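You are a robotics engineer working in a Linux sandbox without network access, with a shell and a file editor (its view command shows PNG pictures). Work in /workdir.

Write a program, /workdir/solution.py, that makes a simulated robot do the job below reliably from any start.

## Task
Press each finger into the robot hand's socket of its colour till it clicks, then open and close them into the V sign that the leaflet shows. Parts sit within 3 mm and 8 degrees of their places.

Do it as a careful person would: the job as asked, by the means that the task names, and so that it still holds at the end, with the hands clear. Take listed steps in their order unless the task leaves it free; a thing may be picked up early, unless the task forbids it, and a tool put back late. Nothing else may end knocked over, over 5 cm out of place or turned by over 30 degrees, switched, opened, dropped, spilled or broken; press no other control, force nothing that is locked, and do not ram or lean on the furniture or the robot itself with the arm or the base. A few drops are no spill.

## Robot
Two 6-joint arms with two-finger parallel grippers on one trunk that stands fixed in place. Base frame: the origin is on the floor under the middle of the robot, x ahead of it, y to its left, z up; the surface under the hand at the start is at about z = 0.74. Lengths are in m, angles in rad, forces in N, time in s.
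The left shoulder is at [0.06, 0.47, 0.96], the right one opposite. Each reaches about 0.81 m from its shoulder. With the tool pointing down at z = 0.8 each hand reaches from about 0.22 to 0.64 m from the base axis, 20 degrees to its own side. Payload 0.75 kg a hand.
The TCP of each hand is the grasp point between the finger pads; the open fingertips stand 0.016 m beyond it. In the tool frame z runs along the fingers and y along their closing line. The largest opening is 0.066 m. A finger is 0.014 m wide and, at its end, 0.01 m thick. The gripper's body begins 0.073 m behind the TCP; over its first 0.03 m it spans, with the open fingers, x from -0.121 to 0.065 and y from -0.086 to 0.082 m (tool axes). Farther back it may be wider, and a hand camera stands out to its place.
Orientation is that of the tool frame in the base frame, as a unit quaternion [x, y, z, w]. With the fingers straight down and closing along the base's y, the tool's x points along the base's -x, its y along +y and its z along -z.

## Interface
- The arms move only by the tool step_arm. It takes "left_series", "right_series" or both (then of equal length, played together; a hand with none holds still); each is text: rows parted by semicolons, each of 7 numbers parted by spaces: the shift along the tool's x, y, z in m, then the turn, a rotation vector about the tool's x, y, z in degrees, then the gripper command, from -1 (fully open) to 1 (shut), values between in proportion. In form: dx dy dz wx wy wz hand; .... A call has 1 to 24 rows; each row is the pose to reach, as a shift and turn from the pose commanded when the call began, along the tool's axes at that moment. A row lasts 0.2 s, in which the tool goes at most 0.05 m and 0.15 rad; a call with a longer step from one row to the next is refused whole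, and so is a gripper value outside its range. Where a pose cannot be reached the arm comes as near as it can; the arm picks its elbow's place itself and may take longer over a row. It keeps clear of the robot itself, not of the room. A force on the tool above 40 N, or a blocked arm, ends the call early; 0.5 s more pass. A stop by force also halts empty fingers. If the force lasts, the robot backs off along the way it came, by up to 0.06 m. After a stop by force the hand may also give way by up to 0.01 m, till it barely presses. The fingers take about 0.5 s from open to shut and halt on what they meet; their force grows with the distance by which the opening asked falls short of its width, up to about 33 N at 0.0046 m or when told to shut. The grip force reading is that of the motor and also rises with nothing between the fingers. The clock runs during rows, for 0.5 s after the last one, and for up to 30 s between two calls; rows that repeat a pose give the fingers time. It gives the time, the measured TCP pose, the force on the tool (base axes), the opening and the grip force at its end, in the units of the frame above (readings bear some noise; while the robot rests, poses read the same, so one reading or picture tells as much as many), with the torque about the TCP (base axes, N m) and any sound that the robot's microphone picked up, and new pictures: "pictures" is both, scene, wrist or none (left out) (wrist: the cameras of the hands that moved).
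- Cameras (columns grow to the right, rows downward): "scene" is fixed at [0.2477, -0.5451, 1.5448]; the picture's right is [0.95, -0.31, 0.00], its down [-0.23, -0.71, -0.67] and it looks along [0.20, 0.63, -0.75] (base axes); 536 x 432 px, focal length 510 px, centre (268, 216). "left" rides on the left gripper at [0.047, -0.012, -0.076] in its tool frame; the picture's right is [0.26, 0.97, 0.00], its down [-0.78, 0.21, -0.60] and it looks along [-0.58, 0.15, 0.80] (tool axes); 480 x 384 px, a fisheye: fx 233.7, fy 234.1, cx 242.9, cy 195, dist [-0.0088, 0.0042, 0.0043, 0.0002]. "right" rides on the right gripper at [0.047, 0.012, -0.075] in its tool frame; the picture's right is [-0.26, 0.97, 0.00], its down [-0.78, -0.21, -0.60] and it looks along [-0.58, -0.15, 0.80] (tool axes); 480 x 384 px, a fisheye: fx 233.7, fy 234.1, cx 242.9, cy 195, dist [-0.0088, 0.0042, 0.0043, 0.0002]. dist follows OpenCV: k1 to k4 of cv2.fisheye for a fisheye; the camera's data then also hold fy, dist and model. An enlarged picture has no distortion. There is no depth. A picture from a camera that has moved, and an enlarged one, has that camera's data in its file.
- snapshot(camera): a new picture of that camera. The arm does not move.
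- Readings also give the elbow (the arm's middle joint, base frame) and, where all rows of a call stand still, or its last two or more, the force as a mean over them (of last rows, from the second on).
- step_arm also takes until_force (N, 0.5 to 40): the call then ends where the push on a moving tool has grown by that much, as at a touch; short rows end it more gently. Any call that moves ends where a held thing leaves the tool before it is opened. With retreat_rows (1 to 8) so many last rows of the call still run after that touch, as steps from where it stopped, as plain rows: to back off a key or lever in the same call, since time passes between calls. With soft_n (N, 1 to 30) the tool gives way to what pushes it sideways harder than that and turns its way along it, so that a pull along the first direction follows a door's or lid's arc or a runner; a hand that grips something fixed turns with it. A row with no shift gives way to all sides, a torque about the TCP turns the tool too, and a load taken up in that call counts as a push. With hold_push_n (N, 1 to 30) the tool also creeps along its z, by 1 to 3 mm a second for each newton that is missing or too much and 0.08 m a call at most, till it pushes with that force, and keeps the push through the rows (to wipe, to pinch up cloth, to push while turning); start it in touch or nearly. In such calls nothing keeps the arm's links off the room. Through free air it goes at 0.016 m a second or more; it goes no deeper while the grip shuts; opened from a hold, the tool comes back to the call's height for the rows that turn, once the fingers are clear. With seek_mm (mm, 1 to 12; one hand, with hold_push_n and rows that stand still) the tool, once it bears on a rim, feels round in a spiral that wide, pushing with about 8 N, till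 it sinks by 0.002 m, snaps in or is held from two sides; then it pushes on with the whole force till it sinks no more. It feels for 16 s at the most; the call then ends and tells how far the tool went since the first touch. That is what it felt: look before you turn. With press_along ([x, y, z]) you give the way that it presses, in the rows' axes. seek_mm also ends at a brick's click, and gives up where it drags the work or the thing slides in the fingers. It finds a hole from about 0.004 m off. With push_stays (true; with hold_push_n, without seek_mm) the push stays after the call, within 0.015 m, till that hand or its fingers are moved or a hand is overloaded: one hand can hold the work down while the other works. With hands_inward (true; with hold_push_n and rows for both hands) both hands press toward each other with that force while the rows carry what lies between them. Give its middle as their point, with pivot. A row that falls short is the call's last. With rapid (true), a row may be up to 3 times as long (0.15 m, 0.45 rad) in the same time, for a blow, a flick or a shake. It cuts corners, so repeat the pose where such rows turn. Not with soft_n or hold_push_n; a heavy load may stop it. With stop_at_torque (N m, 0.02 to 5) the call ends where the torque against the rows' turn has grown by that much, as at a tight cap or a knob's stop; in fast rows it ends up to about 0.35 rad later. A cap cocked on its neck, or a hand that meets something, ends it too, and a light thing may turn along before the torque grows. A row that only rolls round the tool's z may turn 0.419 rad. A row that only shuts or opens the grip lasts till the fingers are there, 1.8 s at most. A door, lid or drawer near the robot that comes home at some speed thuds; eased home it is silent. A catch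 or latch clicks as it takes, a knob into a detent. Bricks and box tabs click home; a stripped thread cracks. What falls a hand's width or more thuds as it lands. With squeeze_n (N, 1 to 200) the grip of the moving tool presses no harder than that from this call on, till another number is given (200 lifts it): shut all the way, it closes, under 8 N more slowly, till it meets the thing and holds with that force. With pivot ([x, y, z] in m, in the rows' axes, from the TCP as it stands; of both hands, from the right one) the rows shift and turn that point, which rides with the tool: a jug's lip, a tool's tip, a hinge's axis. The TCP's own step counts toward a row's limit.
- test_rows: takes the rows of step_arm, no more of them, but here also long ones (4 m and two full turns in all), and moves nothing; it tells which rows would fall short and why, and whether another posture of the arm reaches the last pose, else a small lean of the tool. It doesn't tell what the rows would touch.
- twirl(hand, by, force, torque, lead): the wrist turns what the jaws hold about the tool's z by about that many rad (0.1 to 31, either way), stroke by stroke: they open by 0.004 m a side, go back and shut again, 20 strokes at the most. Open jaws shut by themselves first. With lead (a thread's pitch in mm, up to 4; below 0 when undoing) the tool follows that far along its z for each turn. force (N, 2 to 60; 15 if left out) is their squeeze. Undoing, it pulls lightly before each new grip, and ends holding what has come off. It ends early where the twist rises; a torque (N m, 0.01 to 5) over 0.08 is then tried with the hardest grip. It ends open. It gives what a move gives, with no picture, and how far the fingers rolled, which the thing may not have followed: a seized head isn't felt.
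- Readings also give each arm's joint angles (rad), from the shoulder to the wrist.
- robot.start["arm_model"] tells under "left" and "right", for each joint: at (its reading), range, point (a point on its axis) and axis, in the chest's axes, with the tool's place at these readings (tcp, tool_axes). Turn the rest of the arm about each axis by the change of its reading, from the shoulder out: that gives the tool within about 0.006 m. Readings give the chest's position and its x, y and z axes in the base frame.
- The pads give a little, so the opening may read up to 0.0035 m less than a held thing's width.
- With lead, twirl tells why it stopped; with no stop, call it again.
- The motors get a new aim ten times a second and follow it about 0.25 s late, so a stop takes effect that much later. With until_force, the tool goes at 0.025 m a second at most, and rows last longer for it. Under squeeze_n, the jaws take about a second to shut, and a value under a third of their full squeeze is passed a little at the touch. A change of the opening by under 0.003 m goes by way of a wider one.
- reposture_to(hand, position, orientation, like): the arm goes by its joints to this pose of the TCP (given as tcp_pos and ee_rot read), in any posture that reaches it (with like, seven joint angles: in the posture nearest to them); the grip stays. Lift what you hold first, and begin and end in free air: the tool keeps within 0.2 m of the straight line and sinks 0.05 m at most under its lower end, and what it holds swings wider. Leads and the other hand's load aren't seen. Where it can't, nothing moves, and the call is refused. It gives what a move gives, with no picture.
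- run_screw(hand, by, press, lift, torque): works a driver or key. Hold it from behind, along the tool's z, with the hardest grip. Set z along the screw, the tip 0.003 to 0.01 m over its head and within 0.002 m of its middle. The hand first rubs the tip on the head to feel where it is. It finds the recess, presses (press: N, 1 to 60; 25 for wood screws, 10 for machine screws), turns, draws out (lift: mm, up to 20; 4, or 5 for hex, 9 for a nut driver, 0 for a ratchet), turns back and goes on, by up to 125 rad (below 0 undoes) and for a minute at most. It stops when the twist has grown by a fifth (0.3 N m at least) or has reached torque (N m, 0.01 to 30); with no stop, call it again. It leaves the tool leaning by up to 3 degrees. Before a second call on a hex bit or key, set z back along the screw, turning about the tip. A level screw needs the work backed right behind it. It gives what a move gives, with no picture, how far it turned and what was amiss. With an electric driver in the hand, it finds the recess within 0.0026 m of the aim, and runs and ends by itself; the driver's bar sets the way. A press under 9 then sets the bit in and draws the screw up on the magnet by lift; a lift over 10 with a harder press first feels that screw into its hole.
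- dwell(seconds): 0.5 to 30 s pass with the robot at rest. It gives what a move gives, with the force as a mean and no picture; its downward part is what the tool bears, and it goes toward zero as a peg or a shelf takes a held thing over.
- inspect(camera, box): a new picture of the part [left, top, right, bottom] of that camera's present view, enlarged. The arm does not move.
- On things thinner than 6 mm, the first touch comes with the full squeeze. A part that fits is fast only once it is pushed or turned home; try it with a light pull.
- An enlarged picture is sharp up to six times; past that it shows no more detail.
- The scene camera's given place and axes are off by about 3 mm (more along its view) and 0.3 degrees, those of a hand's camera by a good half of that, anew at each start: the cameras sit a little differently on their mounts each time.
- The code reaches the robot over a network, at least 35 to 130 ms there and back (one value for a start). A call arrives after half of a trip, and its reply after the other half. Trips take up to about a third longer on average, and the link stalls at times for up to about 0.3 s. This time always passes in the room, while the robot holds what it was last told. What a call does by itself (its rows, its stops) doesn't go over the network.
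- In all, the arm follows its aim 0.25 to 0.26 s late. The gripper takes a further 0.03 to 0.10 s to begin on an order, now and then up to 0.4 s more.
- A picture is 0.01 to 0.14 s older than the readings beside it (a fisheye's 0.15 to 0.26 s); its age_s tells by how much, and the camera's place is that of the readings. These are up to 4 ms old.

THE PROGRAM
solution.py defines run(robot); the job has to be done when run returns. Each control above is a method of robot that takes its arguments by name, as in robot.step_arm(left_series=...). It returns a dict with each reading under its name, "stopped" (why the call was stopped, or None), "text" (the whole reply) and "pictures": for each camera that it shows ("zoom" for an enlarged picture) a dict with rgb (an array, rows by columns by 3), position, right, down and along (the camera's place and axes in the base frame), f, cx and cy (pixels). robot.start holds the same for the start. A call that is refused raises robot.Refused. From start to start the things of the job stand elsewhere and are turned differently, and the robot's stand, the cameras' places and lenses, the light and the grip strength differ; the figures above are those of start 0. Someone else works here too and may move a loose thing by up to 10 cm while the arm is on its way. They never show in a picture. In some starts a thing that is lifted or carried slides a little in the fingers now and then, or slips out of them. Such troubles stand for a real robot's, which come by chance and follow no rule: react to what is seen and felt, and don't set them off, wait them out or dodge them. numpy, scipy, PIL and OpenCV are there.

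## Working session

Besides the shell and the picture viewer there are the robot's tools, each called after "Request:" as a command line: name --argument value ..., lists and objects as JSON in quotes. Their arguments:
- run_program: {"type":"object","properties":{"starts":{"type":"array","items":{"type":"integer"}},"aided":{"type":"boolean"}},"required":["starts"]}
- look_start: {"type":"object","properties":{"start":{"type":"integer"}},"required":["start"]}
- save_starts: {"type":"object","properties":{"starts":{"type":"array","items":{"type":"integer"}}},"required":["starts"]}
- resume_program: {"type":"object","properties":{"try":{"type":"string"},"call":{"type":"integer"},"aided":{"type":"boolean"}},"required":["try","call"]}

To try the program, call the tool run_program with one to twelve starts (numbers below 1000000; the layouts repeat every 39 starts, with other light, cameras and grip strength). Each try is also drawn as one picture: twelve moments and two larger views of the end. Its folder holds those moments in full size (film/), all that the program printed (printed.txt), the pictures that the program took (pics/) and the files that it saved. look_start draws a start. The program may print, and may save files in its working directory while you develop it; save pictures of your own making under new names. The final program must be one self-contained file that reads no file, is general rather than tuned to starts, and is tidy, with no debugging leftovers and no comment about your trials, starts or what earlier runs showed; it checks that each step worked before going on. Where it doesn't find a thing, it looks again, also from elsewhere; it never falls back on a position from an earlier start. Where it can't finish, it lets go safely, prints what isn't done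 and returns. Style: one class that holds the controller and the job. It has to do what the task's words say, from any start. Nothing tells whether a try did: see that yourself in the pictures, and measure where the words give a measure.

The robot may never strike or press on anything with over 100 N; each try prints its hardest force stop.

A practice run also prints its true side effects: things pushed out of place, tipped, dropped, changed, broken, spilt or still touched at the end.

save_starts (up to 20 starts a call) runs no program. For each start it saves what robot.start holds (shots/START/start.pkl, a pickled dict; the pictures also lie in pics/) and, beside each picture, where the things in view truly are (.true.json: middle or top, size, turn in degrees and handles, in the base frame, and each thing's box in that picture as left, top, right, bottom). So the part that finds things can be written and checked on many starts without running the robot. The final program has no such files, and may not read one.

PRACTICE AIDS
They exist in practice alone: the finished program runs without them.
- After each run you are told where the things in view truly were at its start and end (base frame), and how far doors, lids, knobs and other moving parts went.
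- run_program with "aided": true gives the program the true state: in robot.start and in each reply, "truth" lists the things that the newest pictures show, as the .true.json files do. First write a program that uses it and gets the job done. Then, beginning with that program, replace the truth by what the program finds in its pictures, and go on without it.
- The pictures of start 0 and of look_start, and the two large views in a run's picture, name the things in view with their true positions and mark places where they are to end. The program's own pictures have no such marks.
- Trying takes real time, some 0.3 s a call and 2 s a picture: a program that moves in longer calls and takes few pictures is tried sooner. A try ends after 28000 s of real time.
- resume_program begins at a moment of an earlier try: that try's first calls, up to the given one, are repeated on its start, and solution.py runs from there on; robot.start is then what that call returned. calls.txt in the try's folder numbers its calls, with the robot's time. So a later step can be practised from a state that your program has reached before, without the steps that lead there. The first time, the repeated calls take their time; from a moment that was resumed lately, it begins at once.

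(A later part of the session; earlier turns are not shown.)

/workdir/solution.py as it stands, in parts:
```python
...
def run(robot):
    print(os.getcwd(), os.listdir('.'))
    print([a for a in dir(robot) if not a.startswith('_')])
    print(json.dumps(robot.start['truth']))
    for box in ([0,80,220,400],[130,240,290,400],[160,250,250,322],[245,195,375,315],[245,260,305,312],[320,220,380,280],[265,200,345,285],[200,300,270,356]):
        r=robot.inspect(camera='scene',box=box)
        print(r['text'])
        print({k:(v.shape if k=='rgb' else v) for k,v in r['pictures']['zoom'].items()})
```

Request:
run_program --starts '[12]' --aided true

```text
start 12: the program ran to its end; ended at 0 s after 8 calls; force stops 0; side effects: none; picture: runs/004_start12/film.png
truly, at the start (base frame, m): printed robot hand middle [0.463, 0.143, 0.818], turned -166.0 degrees; printed index finger middle [0.399, -0.027, 0.78], turned -117.0 degrees; printed long finger middle [0.335, -0.15, 0.78], turned -117.0 degrees; printed ring finger middle [0.357, -0.109, 0.78], turned -117.0 degrees; printed little finger middle [0.419, 0.014, 0.78], turned -117.0 degrees; printed thumb middle [0.378, -0.068, 0.78], turned -117.0 degrees; ring finger tip middle [0.36, -0.103, 0.852], turned to 0.0 degrees (shut 0.0, open 95.0); index finger tip middle [0.393, -0.038, 0.85], turned to 0.0 degrees (shut 0.0, open 95.0); ring finger link middle [0.358, -0.107, 0.814], turned to 0.0 degrees (shut 0.0, open 95.0); thumb tip middle [0.378, -0.068, 0.82], turned to 0.0 degrees (shut 0.0, open 95.0); long finger link middle [0.314, -0.139, 0.795], turned to 85.0 degrees (shut 0.0, open 95.0); index finger link middle [0.397, -0.031, 0.814], turned to 0.0 degrees (shut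 0.0, open 95.0); long finger tip middle [0.291, -0.129, 0.777], turned to 85.0 degrees (shut 0.0, open 95.0); finger holder middle [0.385, -0.072, 0.758], turned -117.0 degrees; little finger link middle [0.404, 0.022, 0.795], turned to 85.0 degrees (shut 0.0, open 95.0); little finger tip middle [0.386, 0.029, 0.782], turned to 85.0 degrees (shut 0.0, open 95.0)
truly, at the end (base frame, m): printed robot hand middle [0.463, 0.143, 0.818], turned -166.0 degrees; printed index finger middle [0.399, -0.027, 0.78], turned -117.0 degrees; printed long finger middle [0.335, -0.15, 0.78], turned -117.0 degrees; printed ring finger middle [0.357, -0.109, 0.78], turned -117.0 degrees; printed little finger middle [0.419, 0.014, 0.78], turned -117.0 degrees; printed thumb middle [0.378, -0.068, 0.78], turned -117.0 degrees; ring finger tip middle [0.36, -0.103, 0.852], turned to 0.0 degrees (shut 0.0, open 95.0); index finger tip middle [0.393, -0.038, 0.85], turned to 0.0 degrees (shut 0.0, open 95.0); ring finger link middle [0.358, -0.107, 0.814], turned to 0.0 degrees (shut 0.0, open 95.0); thumb tip middle [0.378, -0.068, 0.82], turned to 0.0 degrees (shut 0.0, open 95.0); long finger link middle [0.314, -0.139, 0.795], turned to 85.0 degrees (shut 0.0, open 95.0); index finger link middle [0.397, -0.031, 0.814], turned to 0.0 degrees (shut 0.0, open 95.0); long finger tip middle [0.291, -0.129, 0.777], turned to 85.0 degrees (shut 0.0, open 95.0); finger holder middle [0.385, -0.072, 0.758], turned -117.0 degrees; little finger link middle [0.404, 0.022, 0.795], turned to 85.0 degrees (shut 0.0, open 95.0); little finger tip middle [0.386, 0.029, 0.782], turned to 85.0 degrees (shut 0.0, open 95.0)
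truly, parts that move: ring finger tip turns from 0 (shut) to 95 (open) degrees: 0 at the start, 0 to 0 on the way, 0 at the end; index finger tip turns from 0 (shut) to 95 (open) degrees: 0 at the start, 0 to 0 on the way, 0 at the end; ring finger link turns from 0 (shut) to 95 (open) degrees: 0 at the start, 0 to 0 on the way, 0 at the end; thumb tip turns from 0 (shut) to 95 (open) degrees: 0 at the start, 0 to 0 on the way, 0 at the end; long finger link turns from 0 (shut) to 95 (open) degrees: 85 at the start, 85 to 85 on the way, 85 at the end; index finger link turns from 0 (shut) to 95 (open) degrees: 0 at the start, 0 to 0 on the way, 0 at the end; long finger tip turns from 0 (shut) to 95 (open) degrees: 85 at the start, 85 to 85 on the way, 85 at the end; little finger link turns from 0 (shut) to 95 (open) degrees: 85 at the start, 85 to 85 on the way, 85 at the end
14], "pivot": [0.389, 0.03, 0.796], "now": 85.0, "shut_open": [0.0, 95.0]}]
1.35 times; it has an f, cx and cy of its own
{'position': array([0.1889, 0.7081, 1.3603]), 'right': array([-0.9524, -0.3048,  0.    ]), 'down': array([-0.1593,  0.4977, -0.8526]), 'along': array([ 0.2599, -0.812 , -0.5226]), 'f': 801.2, 'cx': 361.8, 'cy': 183.6, 'age_s': 0.026, 'rgb': (432, 536, 3)}
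2.70 times; it has an f, cx and cy of its own
{'position': array([0.1889, 0.7081, 1.3603]), 'right': array([-0.9524, -0.3048,  0.    ]), 'down': array([-0.1593,  0.4977, -0.8526]), 'along': array([ 0.2599, -0.812 , -0.5226]), 'f': 1602.3, 'cx': 424.6, 'cy': -64.8, 'age_s': 0.043, 'rgb': (432, 536, 3)}
5.96 times; it has an f, cx and cy of its own
{'position': array([0.1889, 0.7081, 1.3603]), 'right': array([-0.9524, -0.3048,  0.    ]), 'down': array([-0.1593,  0.4977, -0.8526]), 'along': array([ 0.2599, -0.812 , -0.5226]), 'f': 3534.4, 'cx': 643.2, 'cy': -200.9, 'age_s': 0.026, 'rgb': (432, 536, 3)}
3.60 times; it has an f, cx and cy of its own
{'position': array([0.1889, 0.7081, 1.3603]), 'right': array([-0.9524, -0.3048,  0.    ]), 'down': array([-0.1593,  0.4977, -0.8526]), 'along': array([ 0.2599, -0.812 , -0.5226]), 'f': 2136.4, 'cx': 116.8, 'cy': 75.6, 'age_s': 0.019, 'rgb': (432, 536, 3)}
8.31 times; it has an f, cx and cy of its own
{'position': array([0.1889, 0.7081, 1.3603]), 'right': array([-0.9524, -0.3048,  0.    ]), 'down': array([-0.1593,  0.4977, -0.8526]), 'along': array([ 0.2599, -0.812 , -0.5226]), 'f': 4930.2, 'cx': 209.8, 'cy': -365.5, 'age_s': 0.046, 'rgb': (432, 536, 3)}
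7.20 times; it has an f, cx and cy of its own
{'position': array([0.1889, 0.7081, 1.3603]), 'right': array([-0.9524, -0.3048,  0.    ]), 'down': array([-0.1593,  0.4977, -0.8526]), 'along': array([ 0.2599, -0.812 , -0.5226]), 'f': 4272.9, 'cx': -322.4, 'cy': -28.8, 'age_s': 0.029, 'rgb': (432, 536, 3)}
5.08 times; it has an f, cx and cy of its own
{'position': array([0.1889, 0.7081, 1.3603]), 'right': array([-0.9524, -0.3048,  0.    ]), 'down': array([-0.1593,  0.4977, -0.8526]), 'along': array([ 0.2599, -0.812 , -0.5226]), 'f': 3016.1, 'cx': 80.0, 'cy': 81.3, 'age_s': 0.046, 'rgb': (432, 536, 3)}
7.66 times; it has an f, cx and cy of its own
{'position': array([0.1889, 0.7081, 1.3603]), 'right': array([-0.9524, -0.3048,  0.    ]), 'down': array([-0.1593,  0.4977, -0.8526]), 'along': array([ 0.2599, -0.812 , -0.5226]), 'f': 4544.2, 'cx': 520.7, 'cy': -641.6, 'age_s': 0.039, 'rgb': (432, 536, 3)}
```

```bash
cd /workdir; ls -R runs/004_start12; cat runs/004_start12/calls.txt; head -c 5000 runs/004_start12/printed.txt; cat > mont.py <<'E'
import sys, numpy as np
from PIL import Image
def mont(files,out,cols=3,scale=1):
    ims=[np.array(Image.open(f).convert('RGB')) if isinstance(f,str) else f for f in files]
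    H=max(i.shape[0] for i in ims); W=max(i.shape[1] for i in ims)
    rows=(len(ims)+cols-1)//cols
    M=np.zeros((rows*H,cols*W,3),np.uint8)
    for k,i in enumerate(ims):
        M[k//cols*H:k//cols*H+i.shape[0],k%cols*W:k%cols*W+i.shape[1]]=i
    im=Image.fromarray(M)
    if scale!=1: im=im.resize((int(im.width*scale),int(im.height*scale)),Image.LANCZOS)
    im.save(out)
if __name__=='__main__':
    mont(sys.argv[3:],sys.argv[1],int(sys.argv[2]))
E
python3 mont.py tmp/m.png 3 runs/004_start12/pics/*zoom*.png
```

```text
runs/004_start12:
calls.txt
film
film.png
pics
printed.txt
solution.py

runs/004_start12/film:
00_0s.png
01_0s.png
02_0s.png
03_0s.png
04_0s.png
05_0s.png
06_0s.png
07_0s.png
08_0s.png
09_0s.png
10_0s.png
11_0s.png

runs/004_start12/pics:
000_left.json
000_left.png
000_right.json
000_right.png
000_scene.json
000_scene.png
001_zoom.json
001_zoom.png
002_zoom.json
002_zoom.png
003_zoom.json
003_zoom.png
004_zoom.json
004_zoom.png
005_zoom.json
005_zoom.png
006_zoom.json
006_zoom.png
007_zoom.json
007_zoom.png
008_zoom.json
008_zoom.png
1 0.1 s inspect
2 0.1 s inspect
3 0.2 s inspect
4 0.2 s inspect
5 0.3 s inspect
6 0.3 s inspect
7 0.4 s inspect
8 0.4 s inspect
/workdir/runs/004_start12 ['.link', 'solution.py', 'printed.txt', 'pics']
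['Refused', 'start']
[{"name": "printed robot hand", "centre": [0.463, 0.143, 0.818], "size": [0.152, 0.136, 0.156], "yaw": -166.0, "tilt": 0, "foot_top_z": [0.74, 0.896]}, {"name": "printed index finger", "centre": [0.399, -0.027, 0.78], "size": [0.019, 0.018, 0.036], "yaw": -117.0, "tilt": 0, "foot_top_z": [0.762, 0.798]}, {"name": "printed long finger", "centre": [0.335, -0.15, 0.78], "size": [0.019, 0.018, 0.036], "yaw": -117.0, "tilt": 3, "foot_top_z": [0.762, 0.799]}, {"name": "printed ring finger", "centre": [0.357, -0.109, 0.78], "size": [0.019, 0.018, 0.036], "yaw": -117.0, "tilt": 0, "foot_top_z": [0.762, 0.798]}, {"name": "printed little finger", "centre": [0.419, 0.014, 0.78], "size": [0.019, 0.018, 0.036], "yaw": -117.0, "tilt": 3, "foot_top_z": [0.762, 0.799]}, {"name": "printed thumb", "centre": [0.378, -0.068, 0.78], "size": [0.018, 0.019, 0.036], "yaw": -117.0, "tilt": 0, "foot_top_z": [0.762, 0.798]}, {"name": "ring finger tip", "centre": [0.36, -0.103, 0.852], "moves": "turns", "axis": [-0.45, -0.88, 0.12], "pivot": [0.359, -0.105, 0.835], "now": 0.0, "shut_open": [0.0, 95.0]}, {"name": "index finger tip", "centre": [0.393, -0.038, 0.85], "moves": "turns", "axis": [-0.45, -0.87, -0.21], "pivot": [0.395, -0.035, 0.833], "now": 0.0, "shut_open": [0.0, 95.0]}, {"name": "ring finger link", "centre": [0.358, -0.107, 0.814], "moves": "turns", "axis": [-0.45, -0.88, 0.12], "pivot": [0.357, -0.109, 0.794], "now": 0.0, "shut_open": [0.0, 95.0]}, {"name": "thumb tip", "centre": [0.378, -0.068, 0.82], "moves": "turns", "axis": [-0.89, 0.46, 0.0], "pivot": [0.378, -0.068, 0.794], "now": 0.0, "shut_open": [0.0, 95.0]}, {"name": "long finger link", "centre": [0.314, -0.139, 0.795], "moves": "turns", "axis": [-0.46, -0.88, 0.12], "pivot": [0.334, -0.149, 0.794], "now":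 85.0, "shut_open": [0.0, 95.0]}, {"name": "index finger link", "centre": [0.397, -0.031, 0.814], "moves": "turns", "axis": [-0.45, -0.87, -0.21], "pivot": [0.399, -0.027, 0.794], "now": 0.0, "shut_open": [0.0, 95.0]}, {"name": "long finger tip", "centre": [0.291, -0.129, 0.777], "moves": "turns", "axis": [-0.46, -0.88, 0.12], "pivot": [0.295, -0.128, 0.796], "now": 85.0, "shut_open": [0.0, 95.0]}, {"name": "finger holder", "centre": [0.385, -0.072, 0.758], "size": [0.23, 0.05, 0.036], "yaw": -117.0, "tilt": 0, "foot_top_z": [0.74, 0.776]}, {"name": "little finger link", "centre": [0.404, 0.022, 0.795], "moves": "turns", "axis": [-0.46, -0.88, 0.14], "pivot": [0.419, 0.014, 0.794], "now": 85.0, "shut_open": [0.0, 95.0]}, {"name": "little finger tip", "centre": [0.386, 0.029, 0.782], "moves": "turns", "axis": [-0.46, -0.88, 0.14], "pivot": [0.389, 0.03, 0.796], "now": 85.0, "shut_open": [0.0, 95.0]}]
1.35 times; it has an f, cx and cy of its own
{'position': array([0.1889, 0.7081, 1.3603]), 'right': array([-0.9524, -0.3048,  0.    ]), 'down': array([-0.1593,  0.4977, -0.8526]), 'along': array([ 0.2599, -0.812 , -0.5226]), 'f': 801.2, 'cx': 361.8, 'cy': 183.6, 'age_s': 0.026, 'rgb': (432, 536, 3)}
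2.70 times; it has an f, cx and cy of its own
{'position': array([0.1889, 0.7081, 1.3603]), 'right': array([-0.9524, -0.3048,  0.    ]), 'down': array([-0.1593,  0.4977, -0.8526]), 'along': array([ 0.2599, -0.812 , -0.5226]), 'f': 1602.3, 'cx': 424.6, 'cy': -64.8, 'age_s': 0.043, 'rgb': (432, 536, 3)}
5.96 times; it has an f, cx and cy of its own
{'position': array([0.1889, 0.7081, 1.3603]), 'right': array([-0.9524, -0.3048,  0.    ]), 'down': array([-0.1593,  0.4977, -0.8526]), 'along': array([ 0.2599, -0.812 , -0.5226]), 'f': 3534.4, 'cx': 643.2, 'cy': -200.9, 'age_s': 0.026, 'rgb': (432, 536, 3)}
3.60 times; it has an f, cx and cy of its own
{'position': array([0.1889, 0.7081, 1.3603]), 'right': array([-0.9524, -0.3048,  0.    ]), 'down': array([-0.1593,  0.4977, -0.8526]), 'along': array([ 0.2599, -0.812 , -0.5226]), 'f': 2136.4, 'cx': 116.8, 'cy': 75.6, 'age_s': 0.019, 'rgb': (432, 536, 3)}
8.31 times; it has an f, cx and cy of its own
{'position': array([0.1889, 0.7081, 1.3603]), 'right': array([-0.9524, -0.3048,  0.    ]), 'down': array([-0.1593,  0.4977, -0.8526]), 'along': array([ 0.2599, -0.812 , -0.5226]), 'f': 4930.2, 'cx': 209.8, 'cy': -365.5, 'age_s': 0.046, 'rgb': (432, 536, 3)}
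7.20 times; it has an f, cx and cy of its own
{'position': array([0.1889, 0.7081, 1.3603]), 'right': array([-0.9524, -0.3048,  0.    ]), 'down': array([-0.1593,  0.4977, -0.8526]), 'along': array([ 0.2599, -0.812 , -0.5226]), 'f': 4272.9, 'cx': -322.4, 'cy': -28.8, 'age_s': 0.029, 'rgb': (432, 536, 3)}
5.08 times; it has an f, cx and cy of its own
{'position': array([0.1889, 0.7081, 1.3603]), 'right': array([-0.9524, -0.3048,  0.    ]), 'down': array([-0.1593,  0.4977, -0.8526]), 'along': array([ 0.2599, -0.812 , -0.5226]), 'f': 3016.1, 'cx': 80.0, 'cy': 81.3, 'age_s': 0.046, 'rgb': (432, 536, 3)}
7.66 times; it has an f, cx and cy of its own
{'position': array([0.1889, 0.7081, 1.3603])
```

View /workdir/tmp/m.png

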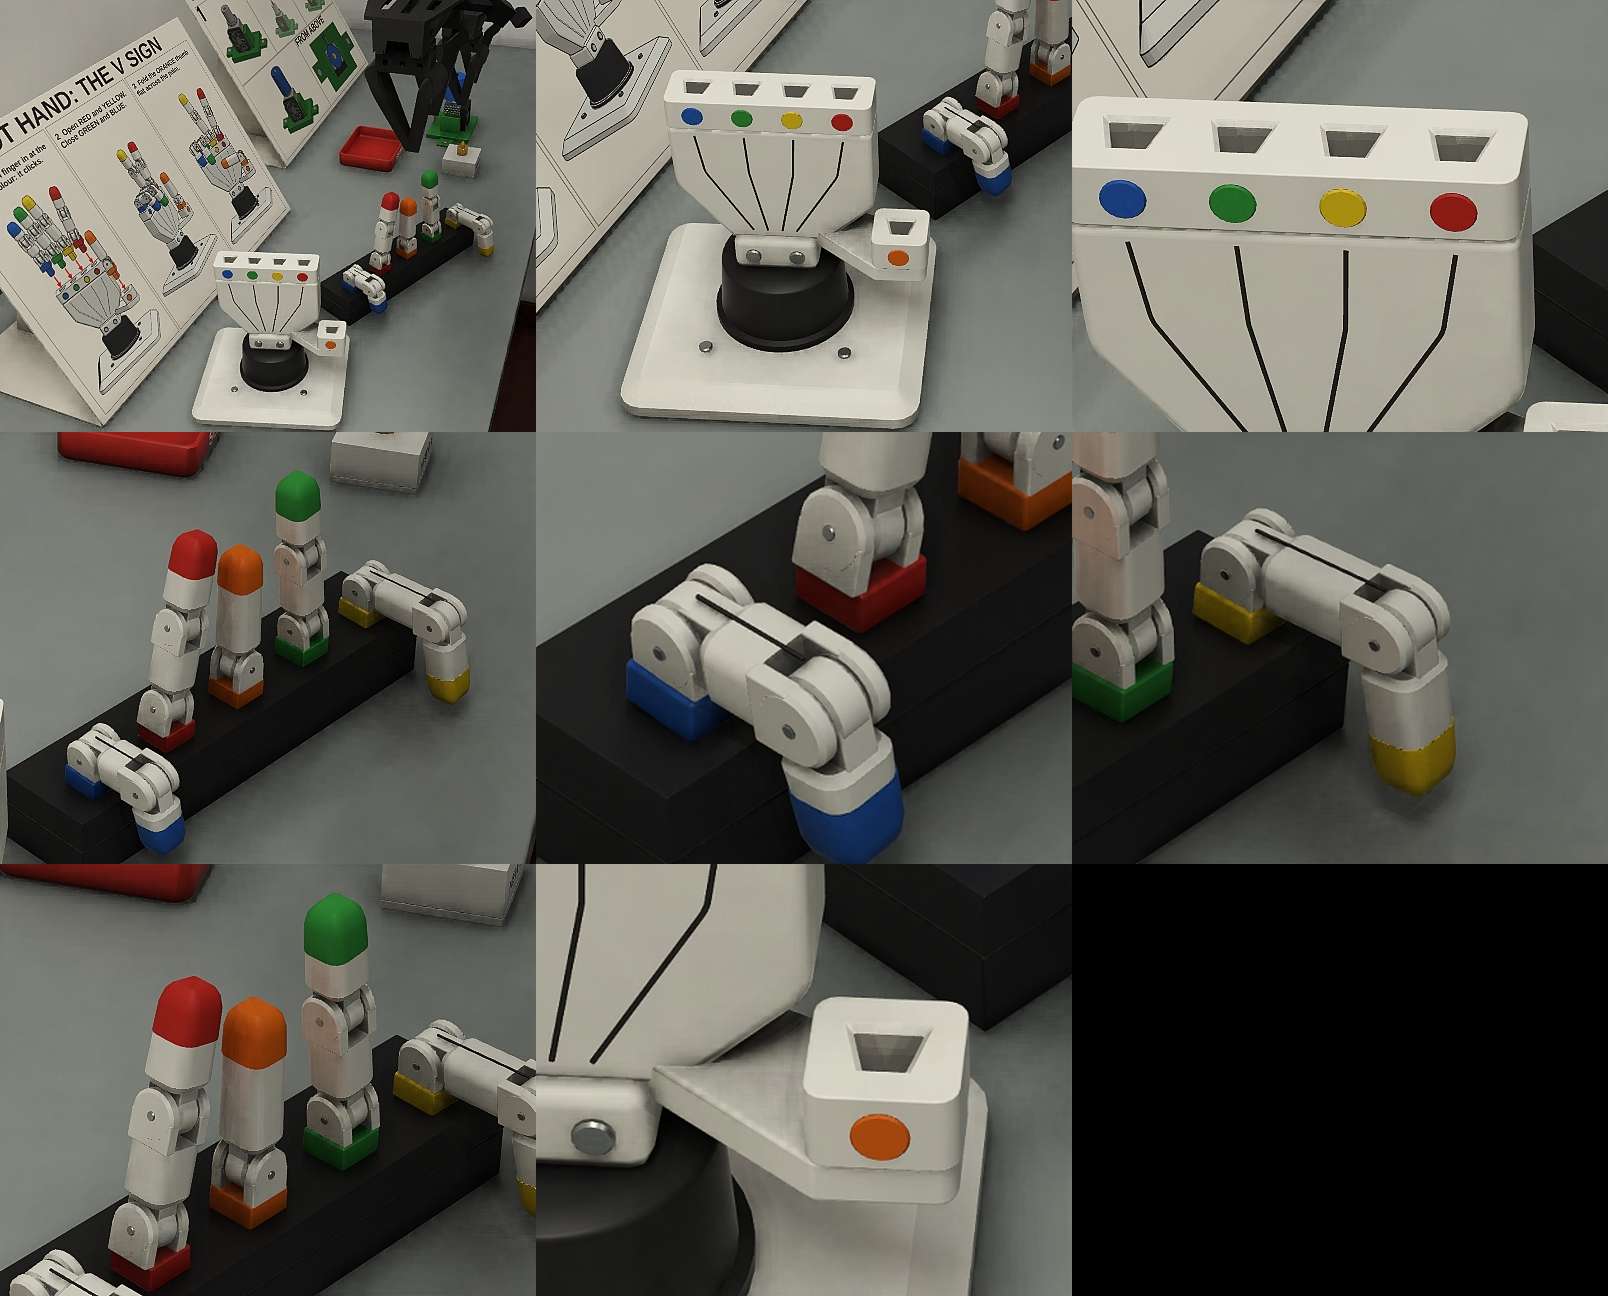

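```bash
cd /workdir; cat > tmp/top.py <<'E'
import pickle, json, numpy as np, cv2, sys
sys.path.insert(0,'/workdir')
from mont import mont
ims=[]
for s in range(39):
    d=pickle.load(open(f'shots/{s}/start.pkl','rb'))
    p=d['pictures']['scene']
    xs=np.arange(0.85,0.1,-0.003); ys=np.arange(0.6,-0.6,-0.003)
    X,Y=np.meshgrid(xs,ys,indexing='ij')
    P=np.stack([X,Y,0.74+0*X],-1)-p['position']
    u=P@p['right']/(P@p['along'])*p['f']+p['cx']; v=P@p['down']/(P@p['along'])*p['f']+p['cy']
    im=cv2.remap(p['rgb'],u.astype('f4'),v.astype('f4'),cv2.INTER_LINEAR)
    def px(x,y): return (int((0.6-y)/0.003),int((0.85-x)/0.003))
    for sy in (0.47,-0.47): cv2.circle(im,px(0.06,sy),int(0.585/0.003),(0,255,255),1)
    for x in (0.2,0.4,0.6): cv2.line(im,px(x,0.6),px(x,0.56),(255,255,0),1)
    cv2.putText(im,str(s),(5,15),0,0.5,(255,255,0),1)
    ims.append(im)
    print(s,p['position'],p['f'],p['rgb'].shape, end=' | ')
mont(ims[:20],'tmp/top0.png',4); mont(ims[20:],'tmp/top1.png',4)
E
python3 tmp/top.py
```

```text
0 [ 0.2477 -0.5451  1.5448] 509.5 (432, 536, 3) | 1 [0.1873 0.1396 1.6719] 574.1 (432, 536, 3) | 2 [ 0.3213 -0.6856  1.4396] 490.8 (432, 536, 3) | 3 [ 0.0499 -0.6518  1.3743] 551.7 (432, 536, 3) | 4 [ 0.2211 -0.8327  1.3904] 593.5 (432, 536, 3) | 5 [0.2905 0.5278 1.5171] 593.5 (432, 536, 3) | 6 [ 0.2404 -0.7649  1.3578] 587.3 (432, 536, 3) | 7 [-0.116   0.3363  1.4486] 575.6 (432, 536, 3) | 8 [ 0.0572 -0.7048  1.3936] 593.5 (432, 536, 3) | 9 [0.2867 0.637  1.5063] 574.5 (432, 536, 3) | 10 [-0.182   0.3911  1.3819] 593.5 (432, 536, 3) | 11 [0.1676 0.7341 1.368 ] 577.7 (432, 536, 3) | 12 [0.1889 0.7081 1.3603] 593.5 (432, 536, 3) | 13 [ 0.2493 -0.6116  1.4686] 525.3 (432, 536, 3) | 14 [-0.215   0.5333  1.725 ] 593.5 (432, 536, 3) | 15 [-0.3021  0.638   2.2003] 593.5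 (432, 536, 3) | 16 [ 0.1621 -0.6203  1.3543] 507.6 (432, 536, 3) | 17 [-0.0363 -0.7506  1.5949] 472.5 (432, 536, 3) | 18 [ 0.0626 -0.6722  1.5117] 571.4 (432, 536, 3) | 19 [ 0.1464 -0.7978  1.7431] 593.5 (432, 536, 3) | 20 [ 0.2513 -0.8556  1.128 ] 546.1 (432, 536, 3) | 21 [ 0.328  -0.6801  1.4053] 550.1 (432, 536, 3) | 22 [ 0.2403 -0.6814  1.4247] 593.5 (432, 536, 3) | 23 [ 0.0522 -0.6394  1.3727] 593.5 (432, 536, 3) | 24 [ 0.0411 -0.0689  1.6737] 593.5 (432, 536, 3) | 25 [-0.1434  0.6083  1.7756] 593.5 (432, 536, 3) | 26 [ 0.0567 -0.6375  1.3475] 593.5 (432, 536, 3) | 27 [ 0.158  -0.714   1.3771] 593.5 (432, 536, 3) | 28 [-0.0442 -0.7775  1.2062] 535.1 (432, 536, 3) | 29 [-0.0945  0.5139  1.811 ] 593.5 (432, 536, 3) | 30 [ 0.0154 -0.6199  1.3415] 593.5 (432, 536, 3) | 31 [ 0.0837 -0.7993  1.6385] 593.5 (432, 536, 3) | 32 [ 0.1888 -0.2406  1.7333] 439.6 (432, 536, 3) | 33 [0.1048 0.6877 1.3564] 593.5 (432, 536, 3) | 34 [ 0.0915 -0.6319  1.3811] 593.5 (432, 536, 3) | 35 [-0.1939 -0.8553  2.127 ] 593.5 (432, 536, 3) | 36 [ 0.2081 -0.7358  1.3468] 577.8 (432, 536, 3) | 37 [-0.3497 -0.6091  2.1521] 593.5 (432, 536, 3) | 38 [ 0.1376 -0.6453  1.5562] 570.3 (432, 536, 3) | 
```

View /workdir/tmp/top0.png

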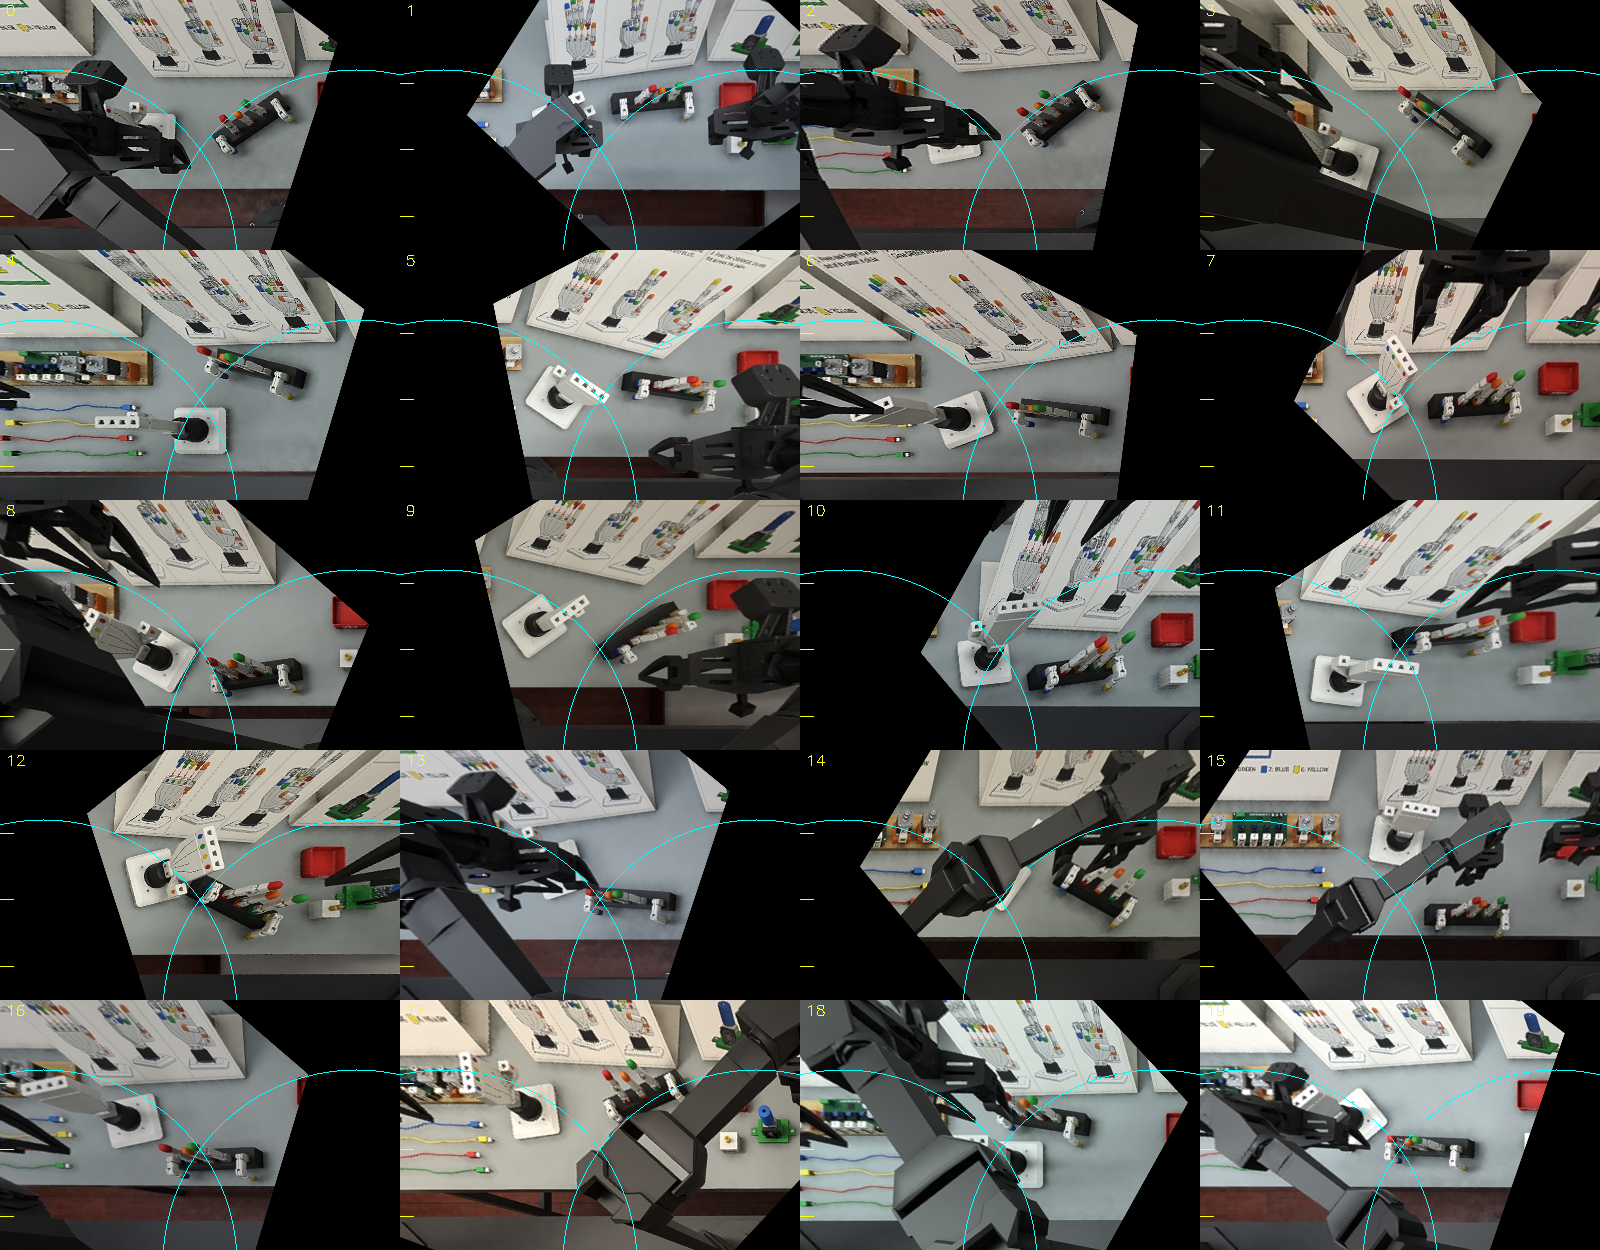

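View /workdir/tmp/top1.png

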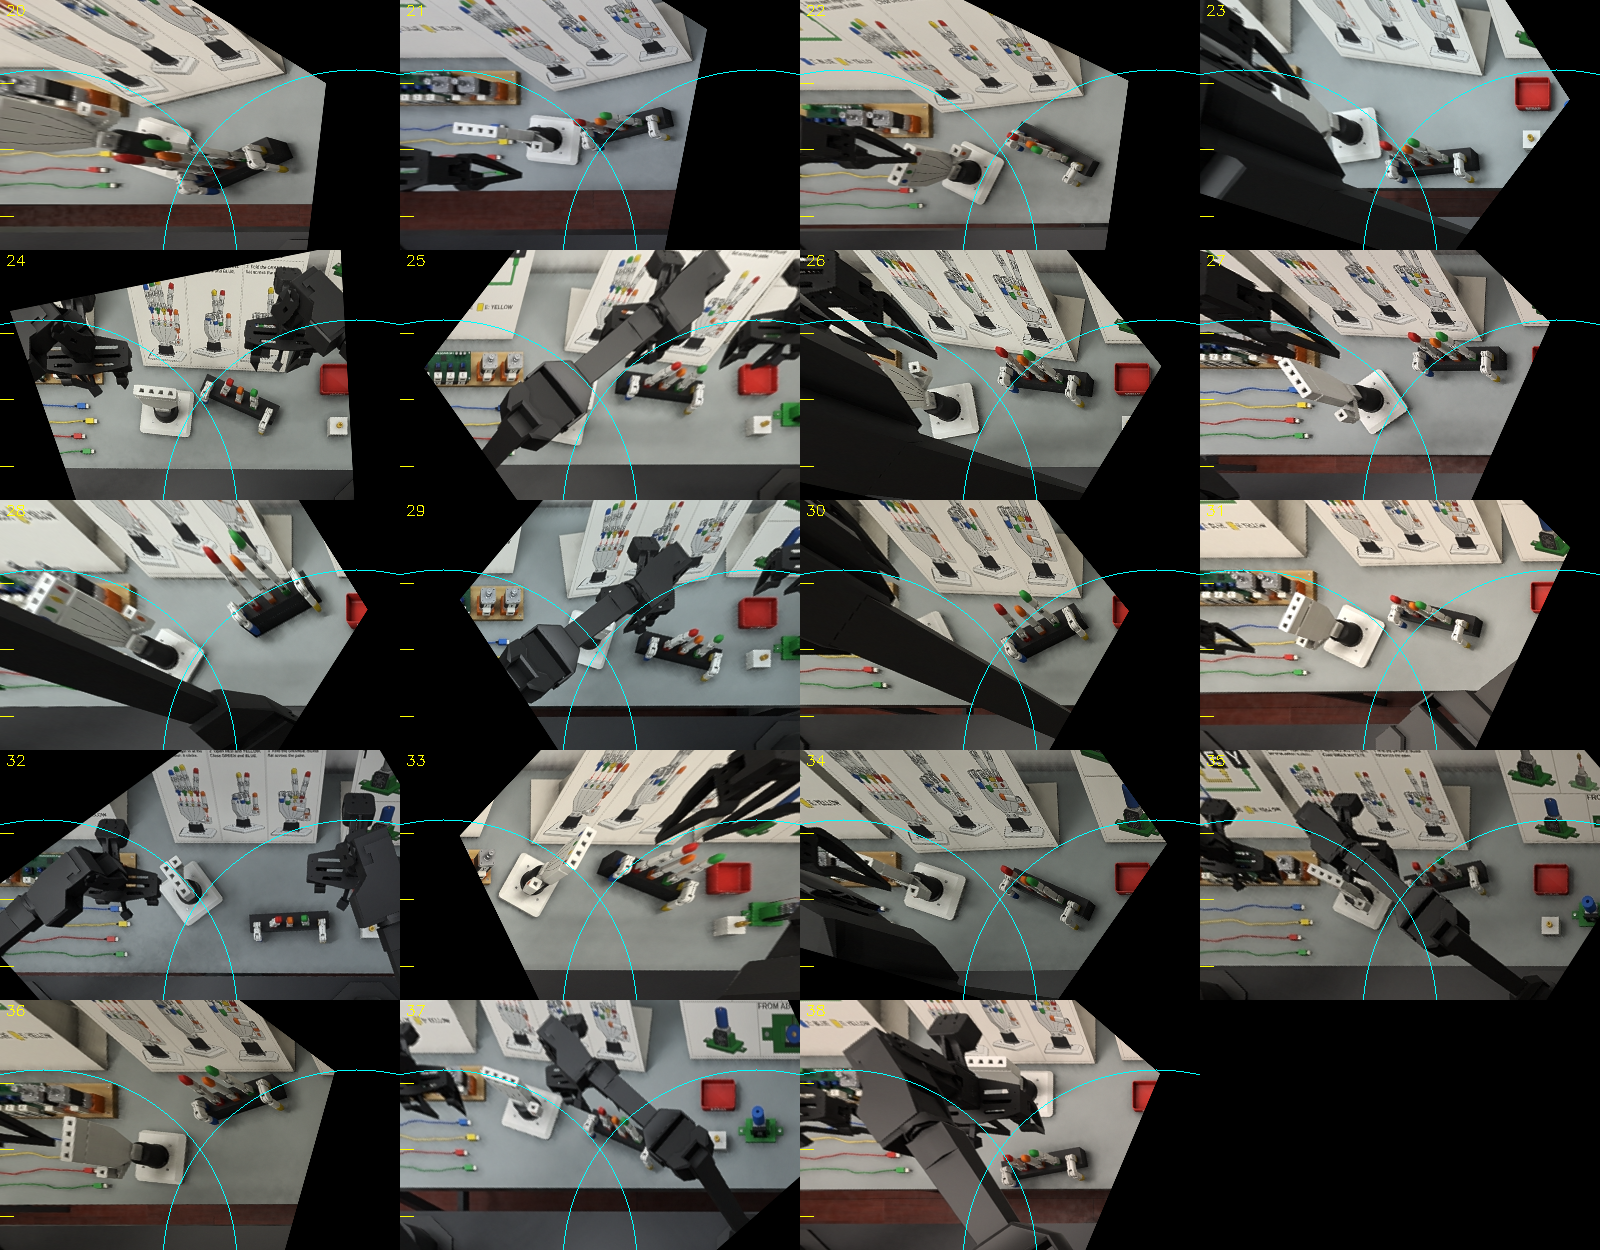

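```bash
cd /workdir; mkdir -p dev; cat > dev/base.py <<'E'
import numpy as np, pickle, json, cv2
from scipy.spatial.transform import Rotation as Rot
np.set_printoptions(precision=4, suppress=True, linewidth=160)
def T_(R=np.eye(3), p=(0,0,0)):
    T=np.eye(4); T[:3,:3]=R; T[:3,3]=p; return T
def inv(T): return T_(T[:3,:3].T, -T[:3,:3].T@T[:3,3])
def rv(v): return Rot.from_rotvec(v).as_matrix()
def Rz(d): return rv([0,0,np.radians(d)])
def Ry(d): return rv([0,np.radians(d),0])
def Rx(d): return rv([np.radians(d),0,0])
def logR(R): return Rot.from_matrix(R).as_rotvec()
DOWN=np.diag([-1.,1,-1])
class Dev:
    def __init__(s,robot):
        s.r=robot; s.last=robot.start; s.log=[('start',{},robot.start)]; s.grip={'left':-1,'right':-1}
        for h in s.grip:
            if robot.start[h+'_grip_width']<0.06: s.grip[h]=1
    def call(s,name,**k):
        r=getattr(s.r,name)(**k); s.log.append((name,k,r))
        if 'left_tcp_pos' in r: s.last=r
        return r
    def save(s): pickle.dump(s.log,open('log.pkl','wb'))
    def pose(s,h): return T_(Rot.from_quat(s.last[h+'_ee_rot']).as_matrix(), s.last[h+'_tcp_pos'])
    def rel(s,h,D,grip=None,step=0.03,astep=0.12,hold=0,**k):
        if grip is not None: s.grip[h]=grip
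        w=logR(D[:3,:3]); p=D[:3,3]
        n=int(max(1,np.ceil(max(np.linalg.norm(p)/step,np.linalg.norm(w)/astep))))
        m=int(np.ceil(n/(24-hold)))
        if m>1:
            for j in range(m):
                A=T_(rv(w*j/m),p*j/m); B=T_(rv(w*(j+1)/m),p*(j+1)/m)
                r=s.rel(h,inv(A)@B,step=step*1.001,astep=astep*1.001,hold=hold if j==m-1 else 0,**k)
                if r['stopped']: break
            return r
        rows=[np.r_[p*i/n,np.degrees(w)*i/n,s.grip[h]] for i in list(range(1,n+1))+[n]*hold]
        return s.call('step_arm',**{h+'_series':'; '.join(' '.join('%.5f'%x for x in r) for r in rows)},**k)
    def go(s,h,T,n=1,**k):
        for i in range(n):
            r=s.rel(h,inv(s.pose(h))@T,**k)
            if r['stopped']: print('stopped',r['stopped']); break
        return r
    def err(s,h,T):
        P=s.pose(h); return (P[:3,3]-T[:3,3])*1000, np.degrees(logR(P[:3,:3]@T[:3,:3].T))
    def thing(s,name,r=None):
        for t in (r or s.last).get('truth',[]):
            if t['name']==name: return t
    def zoom(s,cam,box): return s.call('inspect',camera=cam,box=[float(b) for b in box])
    def snap(s,cam): return s.call('snapshot',camera=cam)
    def brief(s,h,tag=''):
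        r=s.last; print(tag,'t=%.1f'%r['clock'],'p',np.array(r[h+'_tcp_pos']),'F',r[h+'_force'],'M',r[h+'_moment'],'w',r[h+'_grip_width'],'ff',r[h+'_finger_force'],'stop',r['stopped'],r.get('sound',''))
E
cat > solution.py <<'E'
import sys; sys.path.insert(0,'/workdir/dev')
from base import *
def run(robot):
    d=Dev(robot)
    try: exp(d)
    finally: d.save()
def exp(d):
    H=d.thing('printed robot hand'); print(H)
    # left above the hand
    T=T_(DOWN,[0.42,0.13,0.98])
    for i in range(3):
        r=d.go('left',T); print(d.err('left',T)); d.brief('left')
    print(r['text']); print(list(r.keys()))
    r=d.snap('left'); print(r['text'])
    r=d.zoom('left',[120,80,360,272]); print(r['text'], {k:(v.shape if k=='rgb' else v) for k,v in r['pictures']['zoom'].items()})
    r=d.zoom('left',[200,130,280,194]); print(r['text'], {k:(v.shape if k=='rgb' else v) for k,v in r['pictures']['zoom'].items()})
    r=d.zoom('left',[20,30,100,94]); print(r['text'], {k:(v.shape if k=='rgb' else v) for k,v in r['pictures']['zoom'].items()})
    # small steps
    for ax in range(3):
        for sg in (1,1,1,1,1,-1,-1,-1,-1,-1,-1,-1):
            P=d.pose('left'); v=np.zeros(3); v[ax]=0.001*sg
            d.rel('left',T_(p=v)); print(ax,sg,(inv(P)@d.pose('left'))[:3,3]*1000, np.degrees(logR((inv(P)@d.pose('left'))[:3,:3])), d.last['left_force'])
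    # right above the rack
    T=T_(DOWN,[0.44,-0.11,0.92])
    d.go('left',T_(DOWN,[0.40,0.30,1.05]))
    for i in range(3):
        r=d.go('right',T); print(d.err('right',T)); d.brief('right')
    d.snap('right'); d.zoom('right',[120,80,360,272]); d.snap('scene')
    for g in (0,0.5,1,-1):
        d.rel('right',np.eye(4),grip=g,pictures='wrist'); d.brief('right')
    d.go('right',T_(DOWN,[0.40,-0.30,1.05]))
    # push the hand
    d.go('left',T_(DOWN,[0.436,0.24,0.95]),grip=1,n=2)
    d.go('left',T_(DOWN,[0.436,0.24,0.86]),n=2)
    for i in range(10):
        r=d.rel('left',T_(p=[0,-0.008,0]),step=0.004,pictures='scene' if i>4 else 'none'); d.brief('left'); print(d.thing('printed robot hand'))
        if r['stopped']: break
    d.go('left',T_(DOWN,[0.436,0.26,0.90]))
E
```

```text
(no output)
```

Request:
run_program --starts '[21]' --aided true

```text
start 21: the program ran to its end; ended at 60 s after 70 calls; force stops 0; side effects: none; picture: runs/005_start21/film.png
truly, at the start (base frame, m): printed robot hand middle [0.436, 0.13, 0.818], turned -96.0 degrees; printed index finger middle [0.456, -0.06, 0.78], turned -77.0 degrees; printed long finger middle [0.488, -0.194, 0.78], turned -77.0 degrees; printed ring finger middle [0.478, -0.149, 0.78], turned -77.0 degrees; printed little finger middle [0.445, -0.015, 0.78], turned -77.0 degrees; printed thumb middle [0.467, -0.104, 0.78], turned -77.0 degrees; index finger tip middle [0.459, -0.071, 0.85], turned to 0.0 degrees (shut 0.0, open 95.0); ring finger tip middle [0.476, -0.142, 0.852], turned to 0.0 degrees (shut 0.0, open 95.0); thumb tip middle [0.467, -0.104, 0.82], turned to 0.0 degrees (shut 0.0, open 95.0); index finger link middle [0.457, -0.064, 0.814], turned to 0.0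 degrees (shut 0.0, open 95.0); ring finger link middle [0.477, -0.147, 0.814], turned to 0.0 degrees (shut 0.0, open 95.0); little finger link middle [0.428, -0.019, 0.795], turned to 85.0 degrees (shut 0.0, open 95.0); little finger tip middle [0.41, -0.025, 0.782], turned to 85.0 degrees (shut 0.0, open 95.0); long finger link middle [0.465, -0.199, 0.795], turned to 85.0 degrees (shut 0.0, open 95.0); long finger tip middle [0.441, -0.207, 0.777], turned to 85.0 degrees (shut 0.0, open 95.0); finger holder middle [0.475, -0.103, 0.758], turned -77.0 degrees
truly, at the end (base frame, m): printed robot hand middle [0.44, 0.112, 0.818], turned -98.0 degrees; printed index finger middle [0.456, -0.06, 0.78], turned -77.0 degrees; printed long finger middle [0.488, -0.194, 0.78], turned -77.0 degrees; printed ring finger middle [0.478, -0.149, 0.78], turned -77.0 degrees; printed little finger middle [0.445, -0.015, 0.78], turned -77.0 degrees; printed thumb middle [0.467, -0.104, 0.78], turned -77.0 degrees; yellow plug middle [0.431, 0.277, 0.746], turned 180.0 degrees; blue plug middle [0.476, 0.302, 0.746], turned 180.0 degrees; red plug middle [0.386, 0.312, 0.746], turned 180.0 degrees; green plug middle [0.341, 0.285, 0.746], turned 180.0 degrees; ring finger tip middle [0.476, -0.142, 0.852], turned to 0.0 degrees (shut 0.0, open 95.0); little finger link middle [0.428, -0.019, 0.795], turned to 85.0 degrees (shut 0.0, open 95.0); long finger link middle [0.465, -0.199, 0.795], turned to 85.0 degrees (shut 0.0, open 95.0); little finger tip middle [0.41, -0.025, 0.782], turned to 85.0 degrees (shut 0.0, open 95.0); long finger tip middle [0.441, -0.207, 0.777], turned to 85.0 degrees (shut 0.0, open 95.0); ring finger link middle [0.477, -0.147, 0.814], turned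 to 0.0 degrees (shut 0.0, open 95.0)
truly, parts that move: index finger tip turns from 0 (shut) to 95 (open) degrees: 0 at the start, 0 to 0 on the way, 0 at the end; ring finger tip turns from 0 (shut) to 95 (open) degrees: 0 at the start, 0 to 0 on the way, 0 at the end; thumb tip turns from 0 (shut) to 95 (open) degrees: 0 at the start, 0 to 0 on the way, 0 at the end; index finger link turns from 0 (shut) to 95 (open) degrees: 0 at the start, 0 to 0 on the way, 0 at the end; ring finger link turns from 0 (shut) to 95 (open) degrees: 0 at the start, 0 to 0 on the way, 0 at the end; little finger link turns from 0 (shut) to 95 (open) degrees: 85 at the start, 85 to 85 on the way, 85 at the end; little finger tip turns from 0 (shut) to 95 (open) degrees: 85 at the start, 85 to 85 on the way, 85 at the end; long finger link turns from 0 (shut) to 95 (open) degrees: 85 at the start, 85 to 85 on the way, 85 at the end
top None 
 t=49.5 p [0.4336 0.2345 0.8557] F [-6.2, 4.2, 0.8] M [-0.09, -0.11, 0.0] w 0.0 ff 21.7 stop None 
{'name': 'printed robot hand', 'centre': [0.436, 0.13, 0.818], 'size': [0.152, 0.136, 0.156], 'yaw': -96.0, 'tilt': 0, 'foot_top_z': [0.74, 0.896]}
 t=50.5 p [0.4337 0.2273 0.8548] F [-5.0, 3.9, 0.2] M [-0.13, -0.13, 0.0] w 0.0 ff 21.7 stop None 
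{'name': 'printed robot hand', 'centre': [0.436, 0.13, 0.818], 'size': [0.152, 0.136, 0.156], 'yaw': -96.0, 'tilt': 0, 'foot_top_z': [0.74, 0.896]}
 t=51.5 p [0.434  0.2194 0.8546] F [-6.3, 4.0, 0.0] M [-0.11, -0.14, -0.02] w 0.0 ff 21.3 stop None 
{'name': 'printed robot hand', 'centre': [0.436, 0.13, 0.818], 'size': [0.152, 0.136, 0.156], 'yaw': -96.0, 'tilt': 0, 'foot_top_z': [0.74, 0.896]}
 t=52.5 p [0.4347 0.2108 0.854 ] F [-6.0, 4.3, 0.7] M [-0.18, -0.13, -0.01] w 0.0 ff 21.2 stop None 
{'name': 'printed robot hand', 'centre': [0.436, 0.13, 0.818], 'size': [0.152, 0.136, 0.156], 'yaw': -96.0, 'tilt': 0, 'foot_top_z': [0.74, 0.896]}
 t=53.4 p [0.4351 0.2056 0.854 ] F [-6.3, 5.6, 0.4] M [-0.2, -0.14, -0.07] w 0.0 ff 21.8 stop None 
{'name': 'printed robot hand', 'centre': [0.436, 0.13, 0.818], 'size': [0.152, 0.136, 0.156], 'yaw': -96.0, 'tilt': 0, 'foot_top_z': [0.74, 0.896]}
 t=54.4 p [0.4373 0.2052 0.8542] F [-11.5, 14.6, 2.8] M [-0.66, -0.29, -0.18] w 0.0 ff 21.2 stop None 
{'name': 'printed robot hand', 'centre': [0.437, 0.13, 0.818], 'size': [0.152, 0.136, 0.156], 'yaw': -97.0, 'tilt': 0, 'foot_top_z': [0.74, 0.897]}
 t=55.4 p [0.4406 0.2017 0.8562] F [-10.0, 17.4, 6.3] M [-0.69, -0.2, -0.19] w 0.0 ff 21.3 stop None 
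{'name': 'printed robot hand', 'centre': [0.439, 0.128, 0.82], 'size': [0.152, 0.136, 0.156], 'yaw': -98.0, 'tilt': 1, 'foot_top_z': [0.74, 0.899]}
 t=56.4 p [0.4424 0.1946 0.86  ] F [-8.9, 19.2, 9.4] M [-0.75, -0.02, -0.12] w 0.0 ff 21.6 stop None 
{'name': 'printed robot hand', 'centre': [0.44, 0.123, 0.822], 'size': [0.152, 0.136, 0.156], 'yaw': -99.0, 'tilt': 4, 'foot_top_z': [0.739, 0.905]}
 t=57.4 p [0.4431 0.1873 0.8562] F [-4.7, 15.9, 4.2] M [-0.41, 0.04, -0.11] w 0.0 ff 21.0 stop None 
{'name': 'printed robot hand', 'centre': [0.441, 0.113, 0.82], 'size': [0.152, 0.136, 0.156], 'yaw': -99.0, 'tilt': 2, 'foot_top_z': [0.74, 0.9]}
 t=58.5 p [0.4432 0.1807 0.8591] F [-8.5, 20.6, 9.3] M [-0.77, -0.13, -0.2] w 0.0 ff 21.1 stop None 
{'name': 'printed robot hand', 'centre': [0.441, 0.109, 0.821], 'size': [0.152, 0.136, 0.156], 'yaw': -99.0, 'tilt': 3, 'foot_top_z': [0.739, 0.903]}
```

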